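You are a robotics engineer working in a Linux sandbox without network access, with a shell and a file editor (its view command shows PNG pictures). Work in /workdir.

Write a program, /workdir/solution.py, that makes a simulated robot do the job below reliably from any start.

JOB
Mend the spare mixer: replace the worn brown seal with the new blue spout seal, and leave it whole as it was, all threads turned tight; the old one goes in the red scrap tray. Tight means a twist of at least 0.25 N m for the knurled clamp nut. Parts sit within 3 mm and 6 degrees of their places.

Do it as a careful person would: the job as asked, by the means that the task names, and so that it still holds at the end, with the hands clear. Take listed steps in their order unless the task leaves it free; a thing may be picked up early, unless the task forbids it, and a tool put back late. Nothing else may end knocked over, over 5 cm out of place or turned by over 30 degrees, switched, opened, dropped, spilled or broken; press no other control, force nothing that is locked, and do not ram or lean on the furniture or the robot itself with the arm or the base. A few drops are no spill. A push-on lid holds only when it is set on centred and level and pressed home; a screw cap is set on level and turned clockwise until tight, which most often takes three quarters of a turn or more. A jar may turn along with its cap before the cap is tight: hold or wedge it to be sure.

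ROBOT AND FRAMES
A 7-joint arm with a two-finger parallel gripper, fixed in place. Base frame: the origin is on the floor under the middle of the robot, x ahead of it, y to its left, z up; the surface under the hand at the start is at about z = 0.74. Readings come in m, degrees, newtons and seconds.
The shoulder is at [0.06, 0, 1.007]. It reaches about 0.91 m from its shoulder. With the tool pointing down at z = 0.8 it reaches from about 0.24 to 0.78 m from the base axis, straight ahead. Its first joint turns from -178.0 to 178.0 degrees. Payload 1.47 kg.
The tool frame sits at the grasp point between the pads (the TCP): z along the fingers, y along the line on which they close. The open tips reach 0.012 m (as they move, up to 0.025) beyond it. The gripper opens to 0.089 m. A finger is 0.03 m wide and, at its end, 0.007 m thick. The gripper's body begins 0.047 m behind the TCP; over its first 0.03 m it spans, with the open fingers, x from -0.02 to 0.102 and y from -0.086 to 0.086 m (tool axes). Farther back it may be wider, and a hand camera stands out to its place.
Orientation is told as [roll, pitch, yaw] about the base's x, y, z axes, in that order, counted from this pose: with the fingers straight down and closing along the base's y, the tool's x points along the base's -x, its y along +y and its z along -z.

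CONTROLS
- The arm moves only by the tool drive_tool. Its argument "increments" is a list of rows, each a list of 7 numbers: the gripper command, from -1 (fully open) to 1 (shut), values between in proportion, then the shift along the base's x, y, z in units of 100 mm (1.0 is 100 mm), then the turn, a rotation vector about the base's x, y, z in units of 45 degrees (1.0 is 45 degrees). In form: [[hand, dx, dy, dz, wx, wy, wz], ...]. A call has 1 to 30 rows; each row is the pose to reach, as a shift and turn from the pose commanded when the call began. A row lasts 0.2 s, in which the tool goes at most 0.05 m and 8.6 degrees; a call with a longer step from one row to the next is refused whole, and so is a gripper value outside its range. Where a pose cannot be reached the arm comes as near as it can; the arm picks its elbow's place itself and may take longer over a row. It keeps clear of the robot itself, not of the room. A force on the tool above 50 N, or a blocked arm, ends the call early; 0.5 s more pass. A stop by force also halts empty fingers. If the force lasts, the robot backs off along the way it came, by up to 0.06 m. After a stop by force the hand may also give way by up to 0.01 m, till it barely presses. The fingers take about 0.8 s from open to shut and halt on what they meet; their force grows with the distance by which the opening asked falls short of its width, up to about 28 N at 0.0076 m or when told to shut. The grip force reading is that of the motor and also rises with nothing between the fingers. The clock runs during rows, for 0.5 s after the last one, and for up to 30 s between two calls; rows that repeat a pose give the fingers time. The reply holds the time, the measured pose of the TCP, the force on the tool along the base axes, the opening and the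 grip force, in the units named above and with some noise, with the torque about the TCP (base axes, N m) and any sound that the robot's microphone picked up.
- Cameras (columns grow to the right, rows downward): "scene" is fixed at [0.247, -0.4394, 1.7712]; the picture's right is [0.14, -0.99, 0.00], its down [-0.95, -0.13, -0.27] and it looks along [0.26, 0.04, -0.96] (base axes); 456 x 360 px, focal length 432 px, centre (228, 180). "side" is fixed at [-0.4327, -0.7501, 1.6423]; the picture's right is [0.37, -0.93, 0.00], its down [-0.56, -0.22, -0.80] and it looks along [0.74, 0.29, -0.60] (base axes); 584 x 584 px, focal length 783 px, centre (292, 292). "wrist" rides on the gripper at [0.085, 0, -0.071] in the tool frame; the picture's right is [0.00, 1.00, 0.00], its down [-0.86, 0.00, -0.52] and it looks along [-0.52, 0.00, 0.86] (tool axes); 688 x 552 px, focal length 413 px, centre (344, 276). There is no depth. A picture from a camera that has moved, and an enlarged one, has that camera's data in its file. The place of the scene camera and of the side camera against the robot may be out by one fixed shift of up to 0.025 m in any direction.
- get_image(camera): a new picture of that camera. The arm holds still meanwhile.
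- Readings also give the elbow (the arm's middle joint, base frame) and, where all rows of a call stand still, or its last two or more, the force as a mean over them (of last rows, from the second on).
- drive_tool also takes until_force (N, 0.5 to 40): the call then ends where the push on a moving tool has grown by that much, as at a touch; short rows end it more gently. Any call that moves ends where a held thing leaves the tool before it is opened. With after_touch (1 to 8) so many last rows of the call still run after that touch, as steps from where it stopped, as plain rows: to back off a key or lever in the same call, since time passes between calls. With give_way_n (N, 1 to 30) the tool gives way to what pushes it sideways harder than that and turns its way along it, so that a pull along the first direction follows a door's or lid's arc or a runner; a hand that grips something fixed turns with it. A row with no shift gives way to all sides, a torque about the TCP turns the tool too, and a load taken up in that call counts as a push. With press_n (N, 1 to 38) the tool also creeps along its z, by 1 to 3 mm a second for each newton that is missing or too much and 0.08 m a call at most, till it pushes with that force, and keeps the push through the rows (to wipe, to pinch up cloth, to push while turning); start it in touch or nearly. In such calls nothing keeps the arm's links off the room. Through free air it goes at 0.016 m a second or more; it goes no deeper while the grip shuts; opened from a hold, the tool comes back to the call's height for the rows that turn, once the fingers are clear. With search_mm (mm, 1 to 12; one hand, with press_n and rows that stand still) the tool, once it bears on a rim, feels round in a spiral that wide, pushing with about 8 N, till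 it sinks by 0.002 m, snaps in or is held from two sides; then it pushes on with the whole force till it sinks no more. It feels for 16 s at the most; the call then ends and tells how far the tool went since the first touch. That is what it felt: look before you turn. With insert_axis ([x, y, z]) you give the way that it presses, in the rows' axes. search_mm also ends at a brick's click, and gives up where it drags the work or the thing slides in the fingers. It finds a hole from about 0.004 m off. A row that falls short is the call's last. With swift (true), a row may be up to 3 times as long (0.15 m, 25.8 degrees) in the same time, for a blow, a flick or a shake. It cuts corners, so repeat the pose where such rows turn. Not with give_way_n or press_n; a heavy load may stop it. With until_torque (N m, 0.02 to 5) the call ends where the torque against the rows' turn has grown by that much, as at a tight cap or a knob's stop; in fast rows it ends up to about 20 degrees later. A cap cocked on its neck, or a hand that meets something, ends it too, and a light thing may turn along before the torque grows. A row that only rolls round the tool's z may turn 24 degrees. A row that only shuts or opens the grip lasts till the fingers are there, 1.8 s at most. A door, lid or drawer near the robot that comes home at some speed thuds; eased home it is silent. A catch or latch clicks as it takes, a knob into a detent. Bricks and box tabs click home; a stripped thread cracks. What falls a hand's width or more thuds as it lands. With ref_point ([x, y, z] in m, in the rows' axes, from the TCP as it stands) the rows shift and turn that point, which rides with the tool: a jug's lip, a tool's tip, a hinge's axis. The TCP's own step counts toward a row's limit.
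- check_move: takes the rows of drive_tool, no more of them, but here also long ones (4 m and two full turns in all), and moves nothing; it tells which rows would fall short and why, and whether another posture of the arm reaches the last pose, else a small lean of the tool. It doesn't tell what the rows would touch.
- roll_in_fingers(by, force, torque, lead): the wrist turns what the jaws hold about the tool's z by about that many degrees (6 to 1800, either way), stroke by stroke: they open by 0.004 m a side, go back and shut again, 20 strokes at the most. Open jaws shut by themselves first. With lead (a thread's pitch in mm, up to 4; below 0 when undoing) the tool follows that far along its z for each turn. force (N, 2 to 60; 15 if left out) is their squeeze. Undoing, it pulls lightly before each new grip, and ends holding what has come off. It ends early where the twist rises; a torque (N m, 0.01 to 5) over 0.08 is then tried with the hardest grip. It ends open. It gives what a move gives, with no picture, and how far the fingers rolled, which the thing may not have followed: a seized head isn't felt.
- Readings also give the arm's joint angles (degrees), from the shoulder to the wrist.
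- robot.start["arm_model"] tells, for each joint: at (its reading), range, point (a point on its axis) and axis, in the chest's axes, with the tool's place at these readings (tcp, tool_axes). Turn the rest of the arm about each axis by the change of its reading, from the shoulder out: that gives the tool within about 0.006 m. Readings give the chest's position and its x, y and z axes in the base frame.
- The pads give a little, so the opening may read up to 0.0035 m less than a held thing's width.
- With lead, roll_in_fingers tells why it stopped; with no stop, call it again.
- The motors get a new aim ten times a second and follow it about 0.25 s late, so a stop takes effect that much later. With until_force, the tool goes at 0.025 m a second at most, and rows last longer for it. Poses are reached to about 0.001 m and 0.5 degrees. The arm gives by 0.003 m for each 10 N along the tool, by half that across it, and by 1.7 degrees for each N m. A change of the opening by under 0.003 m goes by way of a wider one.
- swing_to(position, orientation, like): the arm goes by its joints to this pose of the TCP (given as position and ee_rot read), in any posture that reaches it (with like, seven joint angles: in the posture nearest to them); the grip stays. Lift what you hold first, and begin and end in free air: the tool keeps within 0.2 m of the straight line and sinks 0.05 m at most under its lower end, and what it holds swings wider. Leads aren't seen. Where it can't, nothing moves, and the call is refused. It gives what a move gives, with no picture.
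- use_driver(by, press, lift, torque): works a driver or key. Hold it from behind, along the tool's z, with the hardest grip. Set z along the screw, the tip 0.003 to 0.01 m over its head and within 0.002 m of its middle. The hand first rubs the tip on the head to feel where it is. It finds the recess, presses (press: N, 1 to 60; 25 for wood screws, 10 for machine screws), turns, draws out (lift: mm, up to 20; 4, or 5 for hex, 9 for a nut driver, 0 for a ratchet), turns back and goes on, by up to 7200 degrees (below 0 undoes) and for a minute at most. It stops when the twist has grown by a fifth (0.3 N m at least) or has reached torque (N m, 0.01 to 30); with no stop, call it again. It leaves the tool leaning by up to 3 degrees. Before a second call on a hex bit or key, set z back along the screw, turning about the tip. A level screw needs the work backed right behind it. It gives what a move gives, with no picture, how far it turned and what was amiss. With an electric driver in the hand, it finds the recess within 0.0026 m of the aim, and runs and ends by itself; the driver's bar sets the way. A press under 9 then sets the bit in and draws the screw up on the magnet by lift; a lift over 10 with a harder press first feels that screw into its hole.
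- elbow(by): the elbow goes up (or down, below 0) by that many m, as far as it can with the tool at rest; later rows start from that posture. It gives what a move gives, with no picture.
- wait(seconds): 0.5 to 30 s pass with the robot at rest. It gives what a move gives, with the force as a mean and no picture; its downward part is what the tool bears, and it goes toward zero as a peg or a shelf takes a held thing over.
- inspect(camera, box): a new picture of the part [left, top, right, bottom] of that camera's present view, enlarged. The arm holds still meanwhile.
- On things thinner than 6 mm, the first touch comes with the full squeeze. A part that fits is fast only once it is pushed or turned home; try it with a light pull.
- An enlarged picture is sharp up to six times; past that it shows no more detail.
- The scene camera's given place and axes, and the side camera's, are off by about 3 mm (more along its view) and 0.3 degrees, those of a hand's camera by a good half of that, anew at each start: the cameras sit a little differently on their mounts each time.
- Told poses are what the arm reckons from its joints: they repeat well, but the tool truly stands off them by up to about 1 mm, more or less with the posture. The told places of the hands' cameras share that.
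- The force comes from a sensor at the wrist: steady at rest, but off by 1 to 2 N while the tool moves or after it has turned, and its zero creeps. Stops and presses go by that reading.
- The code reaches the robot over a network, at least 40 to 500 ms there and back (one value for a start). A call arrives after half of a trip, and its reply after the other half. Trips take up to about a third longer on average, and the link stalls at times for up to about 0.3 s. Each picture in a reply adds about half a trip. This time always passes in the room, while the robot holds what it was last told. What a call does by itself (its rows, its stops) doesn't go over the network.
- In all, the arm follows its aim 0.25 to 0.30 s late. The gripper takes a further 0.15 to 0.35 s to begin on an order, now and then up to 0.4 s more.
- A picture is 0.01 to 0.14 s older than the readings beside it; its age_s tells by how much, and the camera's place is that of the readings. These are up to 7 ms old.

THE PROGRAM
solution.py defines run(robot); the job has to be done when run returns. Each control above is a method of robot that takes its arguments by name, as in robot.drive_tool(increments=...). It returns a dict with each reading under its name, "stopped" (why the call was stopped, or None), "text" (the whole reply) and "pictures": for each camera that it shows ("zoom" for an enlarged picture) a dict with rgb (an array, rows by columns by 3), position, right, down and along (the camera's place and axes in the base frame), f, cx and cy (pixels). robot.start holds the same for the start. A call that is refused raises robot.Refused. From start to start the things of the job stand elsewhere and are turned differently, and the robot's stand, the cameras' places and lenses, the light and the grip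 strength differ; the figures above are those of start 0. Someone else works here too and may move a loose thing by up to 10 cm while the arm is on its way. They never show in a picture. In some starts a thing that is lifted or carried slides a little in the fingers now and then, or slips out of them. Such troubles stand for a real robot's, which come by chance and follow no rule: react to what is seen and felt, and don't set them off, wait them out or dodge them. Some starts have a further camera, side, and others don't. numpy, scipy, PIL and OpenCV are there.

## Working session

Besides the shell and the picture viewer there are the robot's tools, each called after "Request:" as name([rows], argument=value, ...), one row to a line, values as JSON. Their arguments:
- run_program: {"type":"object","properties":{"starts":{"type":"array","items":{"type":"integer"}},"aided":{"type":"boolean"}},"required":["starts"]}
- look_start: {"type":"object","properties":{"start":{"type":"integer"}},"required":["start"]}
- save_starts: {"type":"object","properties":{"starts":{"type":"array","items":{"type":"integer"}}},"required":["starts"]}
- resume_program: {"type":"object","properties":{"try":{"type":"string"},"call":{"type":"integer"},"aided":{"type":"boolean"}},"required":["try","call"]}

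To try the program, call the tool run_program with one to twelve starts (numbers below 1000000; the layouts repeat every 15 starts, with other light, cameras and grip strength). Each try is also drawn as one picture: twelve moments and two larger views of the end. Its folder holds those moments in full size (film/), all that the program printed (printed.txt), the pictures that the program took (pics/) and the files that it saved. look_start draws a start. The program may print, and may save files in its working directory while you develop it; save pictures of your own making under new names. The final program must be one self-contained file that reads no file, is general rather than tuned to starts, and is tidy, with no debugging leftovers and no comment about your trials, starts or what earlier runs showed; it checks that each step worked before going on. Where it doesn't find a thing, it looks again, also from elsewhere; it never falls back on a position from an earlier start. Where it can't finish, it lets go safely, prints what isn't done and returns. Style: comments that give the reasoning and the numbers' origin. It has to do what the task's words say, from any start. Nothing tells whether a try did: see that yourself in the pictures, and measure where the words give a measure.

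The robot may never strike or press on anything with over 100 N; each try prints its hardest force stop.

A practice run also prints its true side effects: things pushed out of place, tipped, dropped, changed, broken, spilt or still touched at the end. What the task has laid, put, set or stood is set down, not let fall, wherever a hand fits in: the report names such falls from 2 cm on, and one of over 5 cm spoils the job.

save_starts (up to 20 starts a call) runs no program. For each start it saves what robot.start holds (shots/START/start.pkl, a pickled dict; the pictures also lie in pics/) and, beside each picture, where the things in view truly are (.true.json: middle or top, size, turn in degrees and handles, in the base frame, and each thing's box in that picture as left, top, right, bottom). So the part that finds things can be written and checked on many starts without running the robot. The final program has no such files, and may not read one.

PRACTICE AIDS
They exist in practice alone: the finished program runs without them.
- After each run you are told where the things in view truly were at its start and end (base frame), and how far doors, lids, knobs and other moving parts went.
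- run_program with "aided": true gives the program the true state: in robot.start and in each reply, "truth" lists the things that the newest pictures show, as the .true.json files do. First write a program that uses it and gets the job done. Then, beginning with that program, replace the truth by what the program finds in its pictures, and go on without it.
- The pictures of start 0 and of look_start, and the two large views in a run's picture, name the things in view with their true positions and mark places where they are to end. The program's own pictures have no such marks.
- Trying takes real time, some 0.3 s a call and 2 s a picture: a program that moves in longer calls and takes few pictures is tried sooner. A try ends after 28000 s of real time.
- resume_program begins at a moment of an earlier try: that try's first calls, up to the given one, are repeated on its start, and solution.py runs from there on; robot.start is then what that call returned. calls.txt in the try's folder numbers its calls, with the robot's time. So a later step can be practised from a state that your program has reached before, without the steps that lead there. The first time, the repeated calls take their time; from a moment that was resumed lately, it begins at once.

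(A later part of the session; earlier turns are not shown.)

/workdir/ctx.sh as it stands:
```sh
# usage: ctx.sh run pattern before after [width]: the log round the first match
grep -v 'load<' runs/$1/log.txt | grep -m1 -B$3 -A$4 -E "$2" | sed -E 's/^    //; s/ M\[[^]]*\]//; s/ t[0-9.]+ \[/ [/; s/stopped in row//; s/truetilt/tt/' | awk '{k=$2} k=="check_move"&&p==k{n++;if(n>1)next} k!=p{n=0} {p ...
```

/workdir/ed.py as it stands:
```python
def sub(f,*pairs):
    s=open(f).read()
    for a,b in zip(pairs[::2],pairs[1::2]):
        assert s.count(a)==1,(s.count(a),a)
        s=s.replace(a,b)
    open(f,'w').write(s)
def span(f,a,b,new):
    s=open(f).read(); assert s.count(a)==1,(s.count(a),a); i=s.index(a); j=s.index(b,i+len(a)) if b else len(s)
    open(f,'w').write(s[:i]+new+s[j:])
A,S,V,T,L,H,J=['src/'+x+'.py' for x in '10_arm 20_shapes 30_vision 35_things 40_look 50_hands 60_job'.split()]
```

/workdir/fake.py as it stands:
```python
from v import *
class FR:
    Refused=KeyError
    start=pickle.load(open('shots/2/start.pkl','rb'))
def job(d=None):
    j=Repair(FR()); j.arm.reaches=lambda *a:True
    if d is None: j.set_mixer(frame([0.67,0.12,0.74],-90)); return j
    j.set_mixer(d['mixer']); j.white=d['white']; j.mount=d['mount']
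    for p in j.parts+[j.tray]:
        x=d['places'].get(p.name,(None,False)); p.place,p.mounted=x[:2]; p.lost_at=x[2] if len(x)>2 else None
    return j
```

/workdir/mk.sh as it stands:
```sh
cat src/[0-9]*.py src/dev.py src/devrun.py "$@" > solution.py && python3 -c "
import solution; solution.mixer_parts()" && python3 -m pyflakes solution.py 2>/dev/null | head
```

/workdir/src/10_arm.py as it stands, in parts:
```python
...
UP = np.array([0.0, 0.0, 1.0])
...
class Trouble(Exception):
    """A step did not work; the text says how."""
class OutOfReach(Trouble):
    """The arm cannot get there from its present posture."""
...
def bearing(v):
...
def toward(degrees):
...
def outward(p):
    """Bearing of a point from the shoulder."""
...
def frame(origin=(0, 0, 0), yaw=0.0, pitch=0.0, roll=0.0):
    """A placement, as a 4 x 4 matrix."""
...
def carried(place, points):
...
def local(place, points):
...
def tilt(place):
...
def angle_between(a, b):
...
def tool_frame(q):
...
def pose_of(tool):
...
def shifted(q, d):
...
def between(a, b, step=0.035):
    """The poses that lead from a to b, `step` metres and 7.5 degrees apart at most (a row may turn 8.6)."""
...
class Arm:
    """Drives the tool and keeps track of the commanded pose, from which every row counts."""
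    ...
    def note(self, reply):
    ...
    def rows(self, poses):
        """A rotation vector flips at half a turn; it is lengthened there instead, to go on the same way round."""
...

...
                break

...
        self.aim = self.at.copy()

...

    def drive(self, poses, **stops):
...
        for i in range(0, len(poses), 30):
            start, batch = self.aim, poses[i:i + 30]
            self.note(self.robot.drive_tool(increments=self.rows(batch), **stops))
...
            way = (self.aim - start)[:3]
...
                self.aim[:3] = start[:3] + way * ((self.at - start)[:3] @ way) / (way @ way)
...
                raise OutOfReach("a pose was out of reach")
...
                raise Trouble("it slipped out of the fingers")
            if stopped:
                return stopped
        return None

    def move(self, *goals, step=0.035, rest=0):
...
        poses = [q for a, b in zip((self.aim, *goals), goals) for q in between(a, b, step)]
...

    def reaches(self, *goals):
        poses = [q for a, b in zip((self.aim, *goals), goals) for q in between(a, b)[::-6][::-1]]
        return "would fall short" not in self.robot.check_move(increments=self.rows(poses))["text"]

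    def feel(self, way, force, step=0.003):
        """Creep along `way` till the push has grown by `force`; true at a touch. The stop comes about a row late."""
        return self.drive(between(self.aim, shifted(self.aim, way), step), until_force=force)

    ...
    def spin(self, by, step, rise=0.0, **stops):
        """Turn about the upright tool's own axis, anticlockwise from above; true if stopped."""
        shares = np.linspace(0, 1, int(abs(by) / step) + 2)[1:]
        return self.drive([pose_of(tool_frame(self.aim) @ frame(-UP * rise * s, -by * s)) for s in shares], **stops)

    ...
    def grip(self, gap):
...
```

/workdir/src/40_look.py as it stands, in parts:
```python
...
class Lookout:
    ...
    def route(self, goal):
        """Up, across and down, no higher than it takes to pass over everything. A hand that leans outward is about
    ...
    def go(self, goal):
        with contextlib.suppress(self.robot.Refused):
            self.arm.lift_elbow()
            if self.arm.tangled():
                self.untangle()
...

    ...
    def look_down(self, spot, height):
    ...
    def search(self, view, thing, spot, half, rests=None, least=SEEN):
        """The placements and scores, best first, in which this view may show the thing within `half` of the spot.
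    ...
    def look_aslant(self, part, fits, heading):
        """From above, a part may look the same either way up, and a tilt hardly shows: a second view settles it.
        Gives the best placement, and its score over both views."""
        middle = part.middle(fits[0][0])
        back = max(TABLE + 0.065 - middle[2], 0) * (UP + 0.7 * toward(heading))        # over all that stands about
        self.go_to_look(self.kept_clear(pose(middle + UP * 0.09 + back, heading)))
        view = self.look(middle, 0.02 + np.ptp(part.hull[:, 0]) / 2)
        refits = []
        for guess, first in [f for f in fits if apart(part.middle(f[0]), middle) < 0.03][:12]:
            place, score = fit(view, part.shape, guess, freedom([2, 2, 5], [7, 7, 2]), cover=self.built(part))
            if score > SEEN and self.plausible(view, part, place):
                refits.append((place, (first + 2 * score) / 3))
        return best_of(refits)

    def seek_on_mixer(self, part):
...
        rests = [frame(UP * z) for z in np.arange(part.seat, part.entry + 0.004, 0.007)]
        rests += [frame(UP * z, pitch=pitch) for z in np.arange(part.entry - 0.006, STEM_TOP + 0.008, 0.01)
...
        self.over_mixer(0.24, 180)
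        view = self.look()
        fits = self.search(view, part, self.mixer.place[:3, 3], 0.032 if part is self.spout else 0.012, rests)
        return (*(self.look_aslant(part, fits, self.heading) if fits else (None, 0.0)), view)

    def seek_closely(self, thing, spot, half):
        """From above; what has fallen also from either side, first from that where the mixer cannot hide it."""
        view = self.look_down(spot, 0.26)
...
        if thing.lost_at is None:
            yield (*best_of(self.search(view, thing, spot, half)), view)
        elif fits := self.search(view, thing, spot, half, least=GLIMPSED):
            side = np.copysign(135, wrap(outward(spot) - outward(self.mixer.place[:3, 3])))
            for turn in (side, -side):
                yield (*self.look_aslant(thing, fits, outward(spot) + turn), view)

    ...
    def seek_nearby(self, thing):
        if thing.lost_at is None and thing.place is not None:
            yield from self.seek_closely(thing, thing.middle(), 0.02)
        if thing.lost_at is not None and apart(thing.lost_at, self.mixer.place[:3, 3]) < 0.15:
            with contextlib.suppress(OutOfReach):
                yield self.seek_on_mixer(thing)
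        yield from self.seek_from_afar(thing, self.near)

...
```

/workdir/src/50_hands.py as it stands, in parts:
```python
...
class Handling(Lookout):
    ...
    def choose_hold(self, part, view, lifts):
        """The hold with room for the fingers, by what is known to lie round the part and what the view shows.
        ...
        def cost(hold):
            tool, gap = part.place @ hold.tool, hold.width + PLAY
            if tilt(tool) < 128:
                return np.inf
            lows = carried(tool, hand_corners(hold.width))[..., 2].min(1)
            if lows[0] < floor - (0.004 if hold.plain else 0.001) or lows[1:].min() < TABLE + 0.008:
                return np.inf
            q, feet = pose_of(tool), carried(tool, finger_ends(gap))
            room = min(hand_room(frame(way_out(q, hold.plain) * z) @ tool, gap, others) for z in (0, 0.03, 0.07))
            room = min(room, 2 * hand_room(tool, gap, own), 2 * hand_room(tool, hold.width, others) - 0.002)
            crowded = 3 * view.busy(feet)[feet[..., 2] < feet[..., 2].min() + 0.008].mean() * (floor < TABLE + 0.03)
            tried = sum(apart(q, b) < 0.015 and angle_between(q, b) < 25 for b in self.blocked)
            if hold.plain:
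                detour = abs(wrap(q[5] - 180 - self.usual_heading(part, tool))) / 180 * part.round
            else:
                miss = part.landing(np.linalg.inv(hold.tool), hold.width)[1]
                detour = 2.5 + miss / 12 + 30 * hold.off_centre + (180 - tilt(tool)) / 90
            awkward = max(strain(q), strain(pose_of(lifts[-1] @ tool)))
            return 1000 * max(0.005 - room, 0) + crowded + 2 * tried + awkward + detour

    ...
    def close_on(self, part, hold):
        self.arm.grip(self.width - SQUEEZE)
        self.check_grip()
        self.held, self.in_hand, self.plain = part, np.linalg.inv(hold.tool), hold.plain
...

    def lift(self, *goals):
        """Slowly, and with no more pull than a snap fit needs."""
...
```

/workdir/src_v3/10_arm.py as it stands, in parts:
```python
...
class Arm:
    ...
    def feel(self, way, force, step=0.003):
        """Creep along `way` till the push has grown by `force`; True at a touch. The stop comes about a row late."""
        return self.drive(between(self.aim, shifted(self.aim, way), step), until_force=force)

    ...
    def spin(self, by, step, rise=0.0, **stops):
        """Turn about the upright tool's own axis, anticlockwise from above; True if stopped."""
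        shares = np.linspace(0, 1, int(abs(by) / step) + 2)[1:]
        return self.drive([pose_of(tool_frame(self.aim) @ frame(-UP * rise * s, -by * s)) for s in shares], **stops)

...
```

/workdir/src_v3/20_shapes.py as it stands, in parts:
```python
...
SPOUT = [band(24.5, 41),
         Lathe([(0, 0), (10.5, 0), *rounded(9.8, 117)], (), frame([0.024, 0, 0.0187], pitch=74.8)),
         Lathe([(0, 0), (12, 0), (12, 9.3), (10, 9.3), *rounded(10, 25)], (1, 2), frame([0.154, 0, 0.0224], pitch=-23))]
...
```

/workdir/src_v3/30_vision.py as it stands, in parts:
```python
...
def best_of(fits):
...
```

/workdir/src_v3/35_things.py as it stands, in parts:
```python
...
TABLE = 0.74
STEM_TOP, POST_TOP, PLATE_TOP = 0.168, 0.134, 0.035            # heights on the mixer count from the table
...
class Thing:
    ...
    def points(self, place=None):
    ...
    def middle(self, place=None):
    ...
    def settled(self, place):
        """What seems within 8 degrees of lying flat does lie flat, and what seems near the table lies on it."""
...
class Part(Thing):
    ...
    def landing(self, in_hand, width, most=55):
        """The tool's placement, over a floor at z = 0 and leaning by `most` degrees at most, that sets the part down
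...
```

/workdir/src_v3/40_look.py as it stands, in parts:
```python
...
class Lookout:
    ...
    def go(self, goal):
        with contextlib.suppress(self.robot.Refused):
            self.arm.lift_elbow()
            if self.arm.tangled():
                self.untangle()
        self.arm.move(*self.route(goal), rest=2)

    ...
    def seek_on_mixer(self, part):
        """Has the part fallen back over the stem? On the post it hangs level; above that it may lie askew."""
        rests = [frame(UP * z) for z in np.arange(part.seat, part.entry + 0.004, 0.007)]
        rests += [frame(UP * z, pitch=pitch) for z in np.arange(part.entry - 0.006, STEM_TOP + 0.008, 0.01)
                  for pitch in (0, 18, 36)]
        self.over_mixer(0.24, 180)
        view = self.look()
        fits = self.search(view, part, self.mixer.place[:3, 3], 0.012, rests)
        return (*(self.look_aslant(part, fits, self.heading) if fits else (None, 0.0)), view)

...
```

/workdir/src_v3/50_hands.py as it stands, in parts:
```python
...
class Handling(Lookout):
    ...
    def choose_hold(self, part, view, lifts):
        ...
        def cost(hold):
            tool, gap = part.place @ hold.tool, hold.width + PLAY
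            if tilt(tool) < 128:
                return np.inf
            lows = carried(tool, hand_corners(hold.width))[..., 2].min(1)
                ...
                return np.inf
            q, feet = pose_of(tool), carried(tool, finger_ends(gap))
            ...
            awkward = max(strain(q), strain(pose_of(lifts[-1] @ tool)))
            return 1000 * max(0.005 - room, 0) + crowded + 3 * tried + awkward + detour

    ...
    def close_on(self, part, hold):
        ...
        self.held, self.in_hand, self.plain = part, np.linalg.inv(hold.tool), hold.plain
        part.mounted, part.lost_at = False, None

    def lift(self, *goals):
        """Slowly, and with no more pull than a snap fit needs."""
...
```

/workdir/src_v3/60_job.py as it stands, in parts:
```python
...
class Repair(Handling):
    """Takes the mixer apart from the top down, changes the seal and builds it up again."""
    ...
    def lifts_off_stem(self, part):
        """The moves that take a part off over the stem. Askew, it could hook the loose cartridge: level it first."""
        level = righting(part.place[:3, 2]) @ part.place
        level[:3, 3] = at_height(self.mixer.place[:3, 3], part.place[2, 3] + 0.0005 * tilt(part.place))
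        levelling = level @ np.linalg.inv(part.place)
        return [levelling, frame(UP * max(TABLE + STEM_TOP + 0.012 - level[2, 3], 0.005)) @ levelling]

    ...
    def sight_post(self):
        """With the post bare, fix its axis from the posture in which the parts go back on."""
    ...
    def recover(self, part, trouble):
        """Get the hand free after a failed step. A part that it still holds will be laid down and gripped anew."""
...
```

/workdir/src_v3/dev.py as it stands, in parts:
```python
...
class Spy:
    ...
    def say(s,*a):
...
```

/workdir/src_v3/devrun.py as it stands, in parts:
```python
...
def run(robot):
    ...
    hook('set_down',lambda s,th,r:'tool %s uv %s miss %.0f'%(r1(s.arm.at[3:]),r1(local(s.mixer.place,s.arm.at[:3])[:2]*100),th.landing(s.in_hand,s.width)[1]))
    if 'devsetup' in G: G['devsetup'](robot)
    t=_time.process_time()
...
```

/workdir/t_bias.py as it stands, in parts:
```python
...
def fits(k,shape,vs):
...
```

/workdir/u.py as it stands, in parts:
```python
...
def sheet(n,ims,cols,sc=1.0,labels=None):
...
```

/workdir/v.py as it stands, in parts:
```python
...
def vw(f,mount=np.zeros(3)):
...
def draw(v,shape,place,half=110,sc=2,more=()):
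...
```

```bash
cd /workdir && cat > e1.py <<'EOF'
from ed import *
span(A,'    def drive(self, poses, **stops):','    def reaches(self','''    def settle(self):
        """Stand by till the arm is at rest; with the wrist nearly straight it creeps on for a second or two."""
        for _ in range(8):
            before = self.at
            self.note(self.robot.wait(seconds=0.5))
            if np.linalg.norm((self.at - before)[:3]) < 0.0004 and angle_between(self.at, before) < 0.3:
                break

    def take_aim(self):
        """After a stop the robot aims at the pose it had just then; the arm overshoots and comes back to it."""
        self.settle()
        self.aim = self.at.copy()

    def off_aim(self, distance, angle):
        return np.linalg.norm((self.at - self.aim)[:3]) > distance or angle_between(self.at, self.aim) > angle

    def drive(self, poses, **stops):
        """Through these poses, a row each; gives the reason if a call was stopped."""
        for i in range(0, len(poses), 30):
            start, batch = self.aim, poses[i:i + 30]
            self.note(self.robot.drive_tool(increments=self.rows(batch), **stops))
            self.aim, text, stopped = batch[-1].copy(), self.reply["text"], self.reply["stopped"]
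            way = (self.aim - start)[:3]
            if stopped and "row's line" in text and way @ way > 0 and angle_between(start, self.aim) < 1:
                self.aim[:3] = start[:3] + way * ((self.at - start)[:3] @ way) / (way @ way)
            elif stopped or "out of reach" in text:
                self.take_aim()
            if "out of reach" in text:
                raise OutOfReach("a pose was out of reach")
            if "left the tool" in text:
                raise Trouble("it slipped out of the fingers")
            if stopped:
                return stopped
        return None

    def move(self, *goals, step=0.035, rest=0):
        """Straight legs through free air, which have to arrive; `rest` more rows let the arm catch up."""
        poses = [q for a, b in zip((self.aim, *goals), goals) for q in between(a, b, step)]
        if stopped := self.drive(poses + poses[-1:] * rest):
            raise Trouble(f"a move was stopped ({stopped})")
        if self.off_aim(0.008, 5):
            self.take_aim()
            raise OutOfReach("the arm did not arrive")

    def arrive(self, *goals):
        """Move and come to rest. Off by twice the arm's own error, the count of the commanded pose has gone wrong."""
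        self.move(*goals, rest=2)
        self.settle()
        if self.off_aim(0.002, 1.5):
            self.aim = self.at.copy()
            self.move(goals[-1], rest=2)
            self.settle()

''')
sub(A,'''grown by `force`; True at a touch. The stop''','''grown by `force`; true at a touch. The stop''',
 '''anticlockwise from above; True if stopped.''','''anticlockwise from above; true if stopped.''')
sub(L,'self.arm.move(*self.route(goal), rest=2)','self.arm.arrive(*self.route(goal))',
'''        """Has the part fallen back over the stem? On the post it hangs level; above that it may lie askew."""
''','''        """Has the part fallen back over the stem? On the post it hangs level. Above that it may lie askew, and the
        spout may have tipped till its nozzle stands on the bench."""
''',
'''                  for pitch in (0, 18, 36)]''','''                  for pitch in range(0, 90 if part is self.spout else 40, 18)]''',
'self.mixer.place[:3, 3], 0.012, rests)','self.mixer.place[:3, 3], 0.032 if part is self.spout else 0.012, rests)',
'''        view = self.look_down(spot, 0.26)
        if thing.lost_at is None:''','''        view = self.look_down(spot, 0.26)
        half += 0.05 * (not thing.round)           # or a long part could be matched by its hub alone, turned wrongly
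        if thing.lost_at is None:''')
sub(H,'crowded + 3 * tried','crowded + 2 * tried',
'''        part.mounted, part.lost_at = False, None

''','''        part.mounted, part.lost_at, self.blocked = False, None, []

''')
EOF
python3 e1.py && cat > t_sp.py <<'EOF'
from fake import *
ims=[]
for n in (119,137):
    f=glob.glob(f'runs/035_start32/p{n}_*')[0]; v=vw(f); j=job(v.d); part=j.spout
    rests=[frame(UP * z, pitch=pitch) for z in np.arange(part.entry - 0.006, STEM_TOP + 0.008, 0.01) for pitch in range(0,90,18)]
    t=time.time(); fits=j.search(v,part,j.mixer.place[:3,3],0.032,rests,least=0.2); print(time.time()-t)
    for p,s in fits[:4]:
        print(np.round(local(j.mixer.place,p[:3,3]),4),round(tilt(p)),np.round((carried(p,[0.070,0,0.0315])-v.d['T']['swivel spout']['centre'])*1000,1),round(s,2))
    ims+=[draw(v,SPOUT,p,200,1) for p,s in fits[:3]]
print(v.d['T']['swivel spout'])
sheet('a.png',ims,3)
EOF
python3 t_sp.py
```

```text
40.14927005767822
[ 0.0072 -0.0015  0.1578] 77 [-0.4  0.8  0.4] 0.57
[ 0.0054 -0.0014  0.149 ] 75 [-1.   1.5 -7.4] 0.46
[-0.0009  0.0342  0.1673] 58 [ 89.4 103.3  28.2] 0.36
[ 0.0034 -0.0031  0.1491] 71 [-0.6 -1.2 -3.8] 0.34
43.75853967666626
[ 0.0073 -0.0015  0.158 ] 76 [-0.2  0.6  0.6] 0.57
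[ 0.0055 -0.0013  0.1493] 75 [-0.9  1.5 -7.2] 0.47
[-0.0016  0.0347  0.168 ] 57 [ 90.2 104.5  29.7] 0.36
[0.0036 0.0318 0.1727] 61 [ 71.  106.   29.8] 0.35
{'name': 'swivel spout', 'centre': [0.657, 0.067, 0.837], 'size': [0.049, 0.189, 0.064], 'yaw': -22.0, 'tilt': 77, 'foot_top_z': [0.736, 0.939]}
```

View /workdir/pics/a.png

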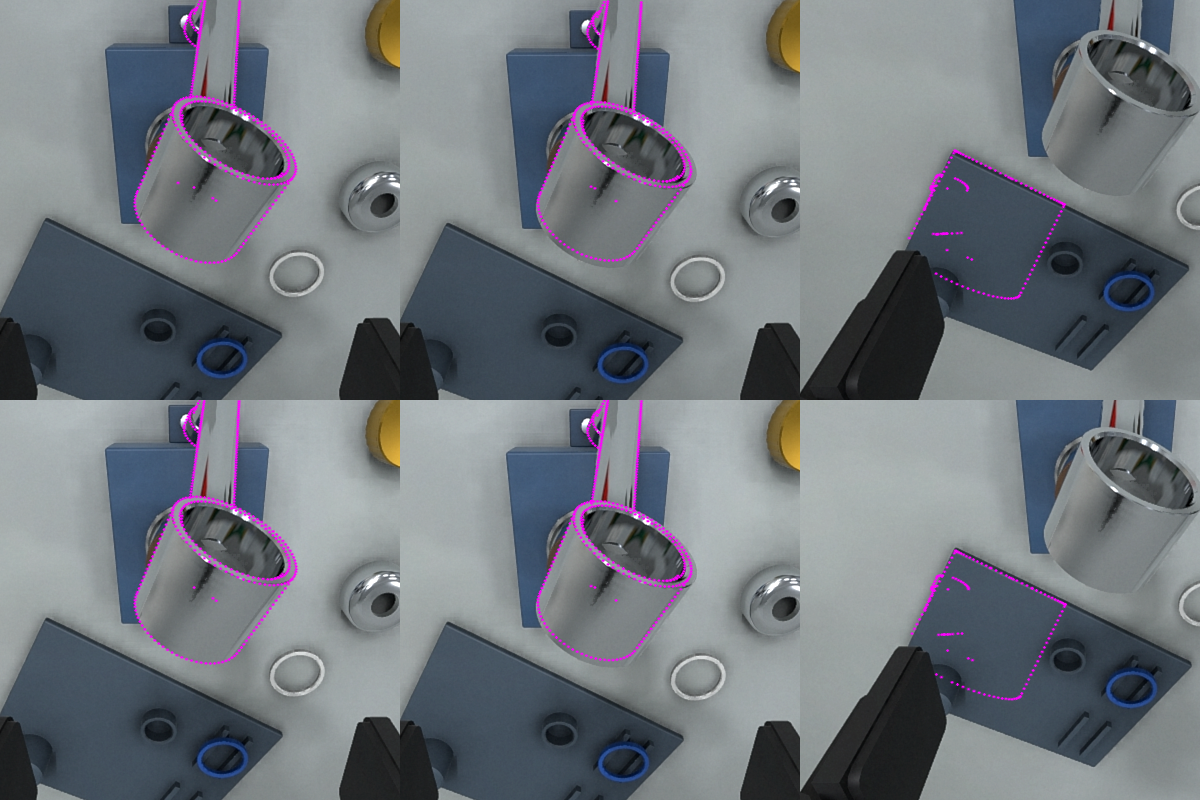

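```bash
cd /workdir && cat > e2.py <<'EOF'
from ed import *
sub(L,'0.032 if part is self.spout else 0.012, rests)\n        return (*(self.look_aslant(part, fits, self.heading) if fits else (None, 0.0)), view)',
'''0.012, rests):
            for heading in (self.heading, outward(self.mixer.place[:3, 3])):
                yield (*self.look_aslant(part, fits, heading), view)''',
'        fits = self.search(view, part, self.mixer.place[:3, 3], 0.012','        if fits := self.search(view, part, self.mixer.place[:3, 3], 0.012',
'yield self.seek_on_mixer(thing)','yield from self.seek_on_mixer(thing)',
'''        middle = part.middle(fits[0][0])
        back = max(TABLE + 0.065 - middle[2], 0) * (UP + 0.7 * toward(heading))        # over all that stands about
''','''        middle, top = part.middle(fits[0][0]), part.points(fits[0][0])[:, 2].max()
        back = max(max(TABLE + 0.065, top - 0.03) - middle[2], 0) * (UP + 0.7 * toward(heading))       # well clear
''')
sub(J,'''        """The moves that take a part off over the stem. Askew, it could hook the loose cartridge: level it first."""
''','''        """The moves that take a part off over the stem. Askew, it could hook the loose cartridge: level it first.
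        Tipped more than half way, it only leans on the stem and comes straight up."""
        if tilt(part.place) > 45:
            return [frame(UP * 0.045)]
''')
EOF
python3 e2.py && cat > src/t3.py <<'EOF'
def devsetup(robot):
    """dev only: lets the spout fall round about the stem's top, and has it put back"""
    rng=np.random.default_rng(int(robot.start['pictures']['wrist']['rgb'].sum()))
    def park_spout(s,p):
        def drop(p):
            a=s.arm; z=rng.uniform(0.138,0.185); d=np.zeros(3)
            if z>0.17: d=toward(outward(a.aim)+180+rng.uniform(-80,80))*rng.uniform(0,0.06)
            foot=(tool_frame(a.aim)@s.in_hand)[:3,3]
            a.move(shifted(a.aim,d)); a.move(shifted(a.aim,UP*(TABLE+z-foot[2])),step=0.01)
            robot.say('DROP',p.name,np.round(local(s.mixer.place,(tool_frame(a.aim)@s.in_hand)[:3,3]),3))
            with contextlib.suppress(Trouble): a.grip(s.width+0.008)
            s.held=None; p.lost_at=a.at[:3]; p.place=None
            s.recover(p,Trouble())
        s.sight_post()
        for _ in range(3):
            t0(s,p,drop); t0(s,p,s.put_on)
        raise Trouble('end of test')
    t0=Repair.transfer
    Repair.transfer=lambda s,p,put: park_spout(s,p) if p is s.spout else t0(s,p,put)
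EOF
python3 - <<'EOF'
from ed import *
sub('src/devrun.py',"    if 'devsetup' in G:","""    o0=Arm.off_aim
    def off(a,d,an):
        r=o0(a,d,an)
        if d<0.005: robot.say('OFF',r1((a.at-a.aim)[:3]*1000),'%.1f'%angle_between(a.at,a.aim),r)
        return r
    Arm.off_aim=off
    if 'devsetup' in G:""")
sub('ctx.sh',"grep -v 'load<'","grep -vE 'load<|settle<|OFF.*False'")
EOF
sh mk.sh src/t3.py; cat > t_sp2.py <<'EOF'
from fake import *
f=glob.glob(f'runs/035_start32/p119_*')[0]; v=vw(f); j=job(v.d); part=j.spout
fits=j.search(v,part,j.mixer.place[:3,3],0.012,[frame(UP*0.158,pitch=72)]); part.place=part.settled(fits[0][0]); print(fits[0][1],np.round(part.place[:3,3]-fits[0][0][:3,3],4))
j.arm.aim=np.array(v.d['at']); h=j.choose_hold(part,v,j.lifts_off_stem(part)); print(h.width,h.plain,np.round(pose_of(part.place@h.tool),3),part.landing(np.linalg.inv(h.tool),h.width)[1])
for n in (171,173):
    f=glob.glob(f'runs/035_start41/p{n}_*')[0]; v=vw(f); j=job(v.d)
    for half in (0.04,0.09):
        p,s=best_of(j.search(v,j.spout,v.eye,half)); print(n,half,round(bearing(p[:,0])+90,1),round(s,2))
EOF
python3 t_sp2.py
```

```text
0.5719493925724252 [0. 0. 0.]
0.021 False [ 6.4600e-01  6.3000e-02  8.6000e-01 -1.7196e+01 -4.1592e+01  6.5882e+01] 8.537736462515939e-07
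171 0.04 -45.3 0.49
171 0.09 -45.3 0.49
173 0.04 -53.7 0.56
173 0.09 -44.8 0.68
```

Request:
run_program(starts=[2,9,11,1,6,10,5,13], aided=true)

```text
start 2: the program ran to its end; ended at 1187 s after 366 calls; force stops 0; side effects: none; picture: runs/036_start2/film.png
truly, at the start (base frame, m): blue spout seal middle [0.636, 0.338, 0.759], turned -121.0 degrees; swivel spout middle [0.67, 0.05, 0.847], turned 0.0 degrees; slide ring middle [0.67, 0.12, 0.86], turned 0.0 degrees; knurled clamp nut middle [0.67, 0.12, 0.874], turned 0.0 degrees; dome cover middle [0.67, 0.12, 0.88], turned 0.0 degrees; mixer handle middle [0.67, 0.087, 0.911], turned 0.0 degrees; worn brown seal middle [0.67, 0.12, 0.813], turned 0.0 degrees; mixer scrap top [0.765, -0.145, 0.744], turned -90.0 degrees
truly, at the end (base frame, m): blue spout seal middle [0.636, 0.338, 0.759], turned -121.0 degrees; swivel spout middle [0.67, 0.05, 0.846], turned 0.0 degrees; slide ring middle [0.569, 0.249, 0.742], turned 0.0 degrees; mixer cartridge middle [0.67, 0.121, 0.876], turned 0.0 degrees; knurled clamp nut middle [0.526, 0.051, 0.751], turned 123.0 degrees; dome cover middle [0.521, 0.175, 0.752], turned 2.0 degrees; mixer handle middle [0.486, -0.074, 0.757], turned 0.0 degrees; worn brown seal middle [0.67, 0.121, 0.813], turned 0.0 degrees; mixer scrap top [0.765, -0.145, 0.744], turned -90.0 degrees; red scrap tray middle [0.765, -0.145, 0.751], turned -90.0 degrees; mixer parts board middle [0.731, 0.337, 0.762], turned -121.0 degrees; filter housing middle [0.675, -0.315, 0.805], turned -90.0 degrees; mixer leaflet middle [1.063, 0.042, 0.873], turned -90.0 degrees; filter housing middle [0.765, -0.315, 0.805], turned -90.0 degrees
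Could not take off the spout: end of test.

start 9: the program ran to its end; ended at 1573 s after 444 calls; force stops 0; side effects: none; picture: runs/036_start9/film.png
truly, at the start (base frame, m): blue spout seal middle [0.805, -0.108, 0.759], turned -145.0 degrees; swivel spout middle [0.58, -0.297, 0.847], turned -45.0 degrees; slide ring middle [0.629, -0.248, 0.86], turned -45.0 degrees; knurled clamp nut middle [0.629, -0.247, 0.874], turned -45.0 degrees; dome cover middle [0.629, -0.247, 0.88], turned -45.0 degrees; mixer handle middle [0.606, -0.271, 0.911], turned -45.0 degrees; worn brown seal middle [0.629, -0.248, 0.813], turned -45.0 degrees; mixer scrap top [0.552, -0.387, 0.744], turned 64.0 degrees
truly, at the end (base frame, m): blue spout seal middle [0.805, -0.108, 0.759], turned -145.0 degrees; swivel spout middle [0.58, -0.297, 0.846], turned -45.0 degrees; slide ring middle [0.683, -0.098, 0.742], turned -45.0 degrees; mixer cartridge middle [0.63, -0.247, 0.876], turned -45.0 degrees; knurled clamp nut middle [0.586, -0.094, 0.751], turned 57.0 degrees; dome cover middle [0.452, -0.182, 0.752], turned -47.0 degrees; mixer handle middle [0.471, -0.083, 0.757], turned -45.0 degrees; worn brown seal middle [0.63, -0.247, 0.813], turned -45.0 degrees; mixer scrap top [0.552, -0.39, 0.744], turned 66.0 degrees; red scrap tray middle [0.552, -0.39, 0.751], turned 66.0 degrees; mixer leaflet middle [0.804, -0.567, 0.873], turned -121.0 degrees; filter housing middle [0.325, -0.559, 0.805], turned -135.0 degrees; filter housing middle [0.389, -0.622, 0.805], turned -135.0 degrees
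Could not take off the spout: end of test.

start 11: the program ran to its end; ended at 1568 s after 321 calls; force stops 0; side effects: none; picture: runs/036_start11/film.png
truly, at the start (base frame, m): blue spout seal middle [0.722, -0.099, 0.759], turned -116.0 degrees; swivel spout middle [0.65, -0.297, 0.847], turned -45.0 degrees; slide ring middle [0.7, -0.248, 0.86], turned -45.0 degrees; knurled clamp nut middle [0.7, -0.248, 0.874], turned -45.0 degrees; dome cover middle [0.7, -0.248, 0.88], turned -45.0 degrees; mixer handle middle [0.677, -0.271, 0.911], turned -45.0 degrees; worn brown seal middle [0.7, -0.248, 0.813], turned -45.0 degrees; mixer scrap top [0.596, -0.369, 0.744], turned 7.0 degrees; filter housing middle [0.396, -0.559, 0.805], turned -135.0 degrees; orange ceramic cartridge middle [0.329, -0.626, 0.788], turned -135.0 degrees
truly, at the end (base frame, m): blue spout seal middle [0.722, -0.099, 0.759], turned -116.0 degrees; swivel spout middle [0.787, -0.327, 0.76], turned 115.0 degrees; slide ring middle [0.457, -0.417, 0.742], turned -45.0 degrees; mixer cartridge middle [0.7, -0.247, 0.876], turned -41.0 degrees; knurled clamp nut middle [0.453, -0.319, 0.751], turned 55.0 degrees; dome cover middle [0.634, -0.02, 0.752], turned -45.0 degrees; mixer handle middle [0.486, -0.117, 0.757], turned -45.0 degrees; worn brown seal middle [0.7, -0.247, 0.813], turned -45.0 degrees; mixer scrap top [0.593, -0.372, 0.744], turned 7.0 degrees; filter housing middle [0.396, -0.559, 0.805], turned -135.0 degrees; orange ceramic cartridge middle [0.329, -0.626, 0.788], turned -135.0 degrees; filter housing middle [0.459, -0.622, 0.805], turned -135.0 degrees; red scrap tray middle [0.593, -0.372, 0.751], turned 7.0 degrees
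spout: the spout was not found
Could not take off the spout: the spout was not found.

start 1: the program ran to its end; ended at 2502 s after 536 calls; force stops 0; side effects: none; picture: runs/036_start1/film.png
truly, at the start (base frame, m): blue spout seal middle [0.154, 0.779, 0.759], turned -16.0 degrees; swivel spout middle [0.297, 0.58, 0.847], turned 45.0 degrees; slide ring middle [0.248, 0.629, 0.86], turned 45.0 degrees; dome cover middle [0.247, 0.629, 0.88], turned 45.0 degrees; mixer handle middle [0.271, 0.606, 0.911], turned 45.0 degrees; worn brown seal middle [0.248, 0.629, 0.813], turned 45.0 degrees; mixer scrap top [0.502, 0.509, 0.744], turned -45.0 degrees; filter housing middle [0.559, 0.325, 0.805], turned -45.0 degrees
truly, at the end (base frame, m): blue spout seal middle [0.154, 0.779, 0.759], turned -16.0 degrees; swivel spout middle [0.386, 0.661, 0.759], turned -99.0 degrees; slide ring middle [0.089, 0.636, 0.742], turned 45.0 degrees; mixer cartridge middle [0.247, 0.63, 0.876], turned 44.0 degrees; knurled clamp nut middle [0.196, 0.473, 0.751], turned 149.0 degrees; dome cover middle [0.109, 0.549, 0.752], turned 44.0 degrees; mixer handle middle [0.001, 0.588, 0.757], turned 45.0 degrees; worn brown seal middle [0.247, 0.63, 0.813], turned 45.0 degrees; mixer scrap top [0.502, 0.509, 0.744], turned -45.0 degrees; filter housing middle [0.559, 0.325, 0.805], turned -45.0 degrees; orange ceramic cartridge middle [0.626, 0.258, 0.788], turned -45.0 degrees; filter housing middle [0.622, 0.389, 0.805], turned -45.0 degrees
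spout: it slipped out of the fingers
spout: the spout was not found
Could not take off the spout: the spout was not found.

start 6: the program ran to its end; ended at 1959 s after 412 calls; force stops 0; side effects: none; picture: runs/036_start6/film.png
truly, at the start (base frame, m): blue spout seal middle [0.604, 0.617, 0.759], turned -88.0 degrees; swivel spout middle [0.57, 0.35, 0.847], turned 0.0 degrees; slide ring middle [0.57, 0.42, 0.86], turned 0.0 degrees; knurled clamp nut middle [0.57, 0.42, 0.874], turned 0.0 degrees; dome cover middle [0.57, 0.42, 0.88], turned 0.0 degrees; mixer handle middle [0.57, 0.387, 0.911], turned 0.0 degrees; worn brown seal middle [0.57, 0.42, 0.813], turned 0.0 degrees; mixer scrap top [0.609, 0.275, 0.744], turned -140.0 degrees
truly, at the end (base frame, m): blue spout seal middle [0.604, 0.617, 0.759], turned -88.0 degrees; swivel spout middle [0.686, 0.393, 0.759], turned 68.0 degrees; slide ring middle [0.426, 0.252, 0.742], turned 0.0 degrees; mixer cartridge middle [0.57, 0.42, 0.876], turned -1.0 degrees; knurled clamp nut middle [0.326, 0.421, 0.751], turned 78.0 degrees; dome cover middle [0.349, 0.566, 0.752], turned 0.0 degrees; mixer handle middle [0.326, 0.293, 0.757], turned 0.0 degrees; worn brown seal middle [0.57, 0.42, 0.813], turned 0.0 degrees; mixer scrap top [0.624, 0.241, 0.744], turned -154.0 degrees; filter housing middle [0.575, -0.015, 0.805], turned -90.0 degrees; orange ceramic cartridge middle [0.575, -0.11, 0.788], turned -90.0 degrees; filter housing middle [0.665, -0.015, 0.805], turned -90.0 degrees; red scrap tray middle [0.624, 0.241, 0.751], turned -154.0 degrees; white sediment cartridge middle [0.665, -0.11, 0.788], turned -90.0 degrees
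handle: it slipped out of the fingers
spout: the spout was not found
Could not take off the spout: the spout was not found.

start 10: the program ran to its end; ended at 2312 s after 706 calls; force stops 0; side effects: none; picture: runs/036_start10/film.png
truly, at the start (base frame, m): blue spout seal middle [0.578, 0.425, 0.759], turned -114.0 degrees; swivel spout middle [0.62, 0.1, 0.847], turned 0.0 degrees; slide ring middle [0.62, 0.17, 0.86], turned 0.0 degrees; dome cover middle [0.62, 0.17, 0.88], turned 0.0 degrees; mixer handle middle [0.62, 0.137, 0.911], turned 0.0 degrees; worn brown seal middle [0.62, 0.17, 0.813], turned 0.0 degrees; mixer scrap top [0.696, 0.026, 0.744], turned -81.0 degrees
truly, at the end (base frame, m): blue spout seal middle [0.578, 0.425, 0.759], turned -114.0 degrees; swivel spout middle [0.726, 0.076, 0.76], turned 117.0 degrees; slide ring middle [0.552, 0.318, 0.742], turned 0.0 degrees; mixer cartridge middle [0.62, 0.171, 0.876], turned 2.0 degrees; knurled clamp nut middle [0.479, 0.247, 0.751], turned 102.0 degrees; dome cover middle [0.475, 0.1, 0.752], turned -5.0 degrees; mixer handle middle [0.391, 0.174, 0.757], turned 0.0 degrees; worn brown seal middle [0.62, 0.17, 0.813], turned 0.0 degrees; mixer scrap top [0.715, -0.013, 0.744], turned -60.0 degrees; red scrap tray middle [0.715, -0.013, 0.751], turned -60.0 degrees; filter housing middle [0.625, -0.265, 0.805], turned -90.0 degrees
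spout: it is not in the fingers
spout: it lies out of reach
Could not take off the spout: it failed time after time.

start 5: the program ran to its end; ended at 2006 s after 523 calls; force stops 0; side effects: none; picture: runs/036_start5/film.png
truly, at the start (base frame, m): blue spout seal middle [0.641, -0.25, 0.759], turned -163.0 degrees; swivel spout middle [0.509, -0.509, 0.847], turned -45.0 degrees; slide ring middle [0.558, -0.46, 0.86], turned -45.0 degrees; knurled clamp nut middle [0.559, -0.46, 0.874], turned -45.0 degrees; dome cover middle [0.559, -0.46, 0.88], turned -45.0 degrees; mixer handle middle [0.535, -0.483, 0.911], turned -45.0 degrees; worn brown seal middle [0.558, -0.46, 0.813], turned -45.0 degrees; mixer scrap top [0.455, -0.605, 0.744], turned 169.0 degrees
truly, at the end (base frame, m): blue spout seal middle [0.641, -0.25, 0.759], turned -163.0 degrees; swivel spout middle [0.509, -0.509, 0.846], turned -45.0 degrees; slide ring middle [0.301, -0.59, 0.742], turned -55.0 degrees; mixer cartridge middle [0.559, -0.46, 0.876], turned -46.0 degrees; knurled clamp nut middle [0.335, -0.476, 0.751], turned 78.0 degrees; dome cover middle [0.211, -0.572, 0.752], turned -45.0 degrees; mixer handle middle [0.371, -0.299, 0.757], turned -40.0 degrees; worn brown seal middle [0.559, -0.459, 0.813], turned -46.0 degrees; mixer scrap top [0.42, -0.605, 0.744], turned 154.0 degrees; red scrap tray middle [0.42, -0.605, 0.751], turned 154.0 degrees; mixer parts board middle [0.71, -0.314, 0.762], turned -163.0 degrees; filter housing middle [0.254, -0.771, 0.805], turned -135.0 degrees; filter housing middle [0.318, -0.834, 0.805], turned -135.0 degrees; mixer leaflet middle [0.898, -0.636, 0.873], turned -134.0 degrees
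handle: it slipped out of the fingers
Could not take off the spout: end of test.

start 13: the program ran to its end; ended at 5673 s after 1399 calls; force stops 3, the hardest at 65 N; side effects: none; picture: runs/036_start13/film.png
truly, at the start (base frame, m): blue spout seal middle [0.591, 0.275, 0.759], turned -97.0 degrees; swivel spout middle [0.67, 0.0, 0.847], turned 0.0 degrees; slide ring middle [0.67, 0.07, 0.86], turned 0.0 degrees; dome cover middle [0.67, 0.07, 0.88], turned 0.0 degrees; mixer handle middle [0.67, 0.037, 0.911], turned 0.0 degrees; worn brown seal middle [0.67, 0.07, 0.813], turned 0.0 degrees; mixer scrap top [0.765, -0.195, 0.744], turned -90.0 degrees
truly, at the end (base frame, m): blue spout seal middle [0.591, 0.275, 0.759], turned -97.0 degrees; swivel spout middle [0.69, 0.003, 0.848], turned 17.0 degrees; slide ring middle [0.67, 0.07, 0.86], turned 17.0 degrees; mixer cartridge middle [0.67, 0.07, 0.876], turned 0.0 degrees; knurled clamp nut middle [0.67, 0.07, 0.874], turned 2.0 degrees; dome cover middle [0.67, 0.07, 0.88], turned 0.0 degrees; mixer handle middle [0.712, -0.051, 0.755], turned -22.0 degrees; worn brown seal middle [0.67, 0.07, 0.813], turned 9.0 degrees; mixer scrap top [0.765, -0.195, 0.744], turned -90.0 degrees; mixer leaflet middle [0.981, 0.034, 0.873], turned -95.0 degrees; red scrap tray middle [0.765, -0.195, 0.751], turned -90.0 degrees; mixer parts board middle [0.679, 0.312, 0.762], turned -97.0 degrees
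handle: it slipped out of the fingers
handle: the fingers met something on the way down
handle: a move was stopped (stopped in row 13: the force on the tool passed its limit at 53 N (the readings are from after the stop); the commanded pose is now the measured one)
handle: a move was stopped (stopped in row 13: the force on the tool passed its limit at 65 N (the readings are from after the stop); the commanded pose is now the measured one)
handle: the arm did not arrive
handle: a move was stopped (stopped in row 12: the force on the tool passed its limit at 50 N (the readings are from after the stop); the commanded pose is now the measured one)
Could not take off the handle: it failed time after time.
```

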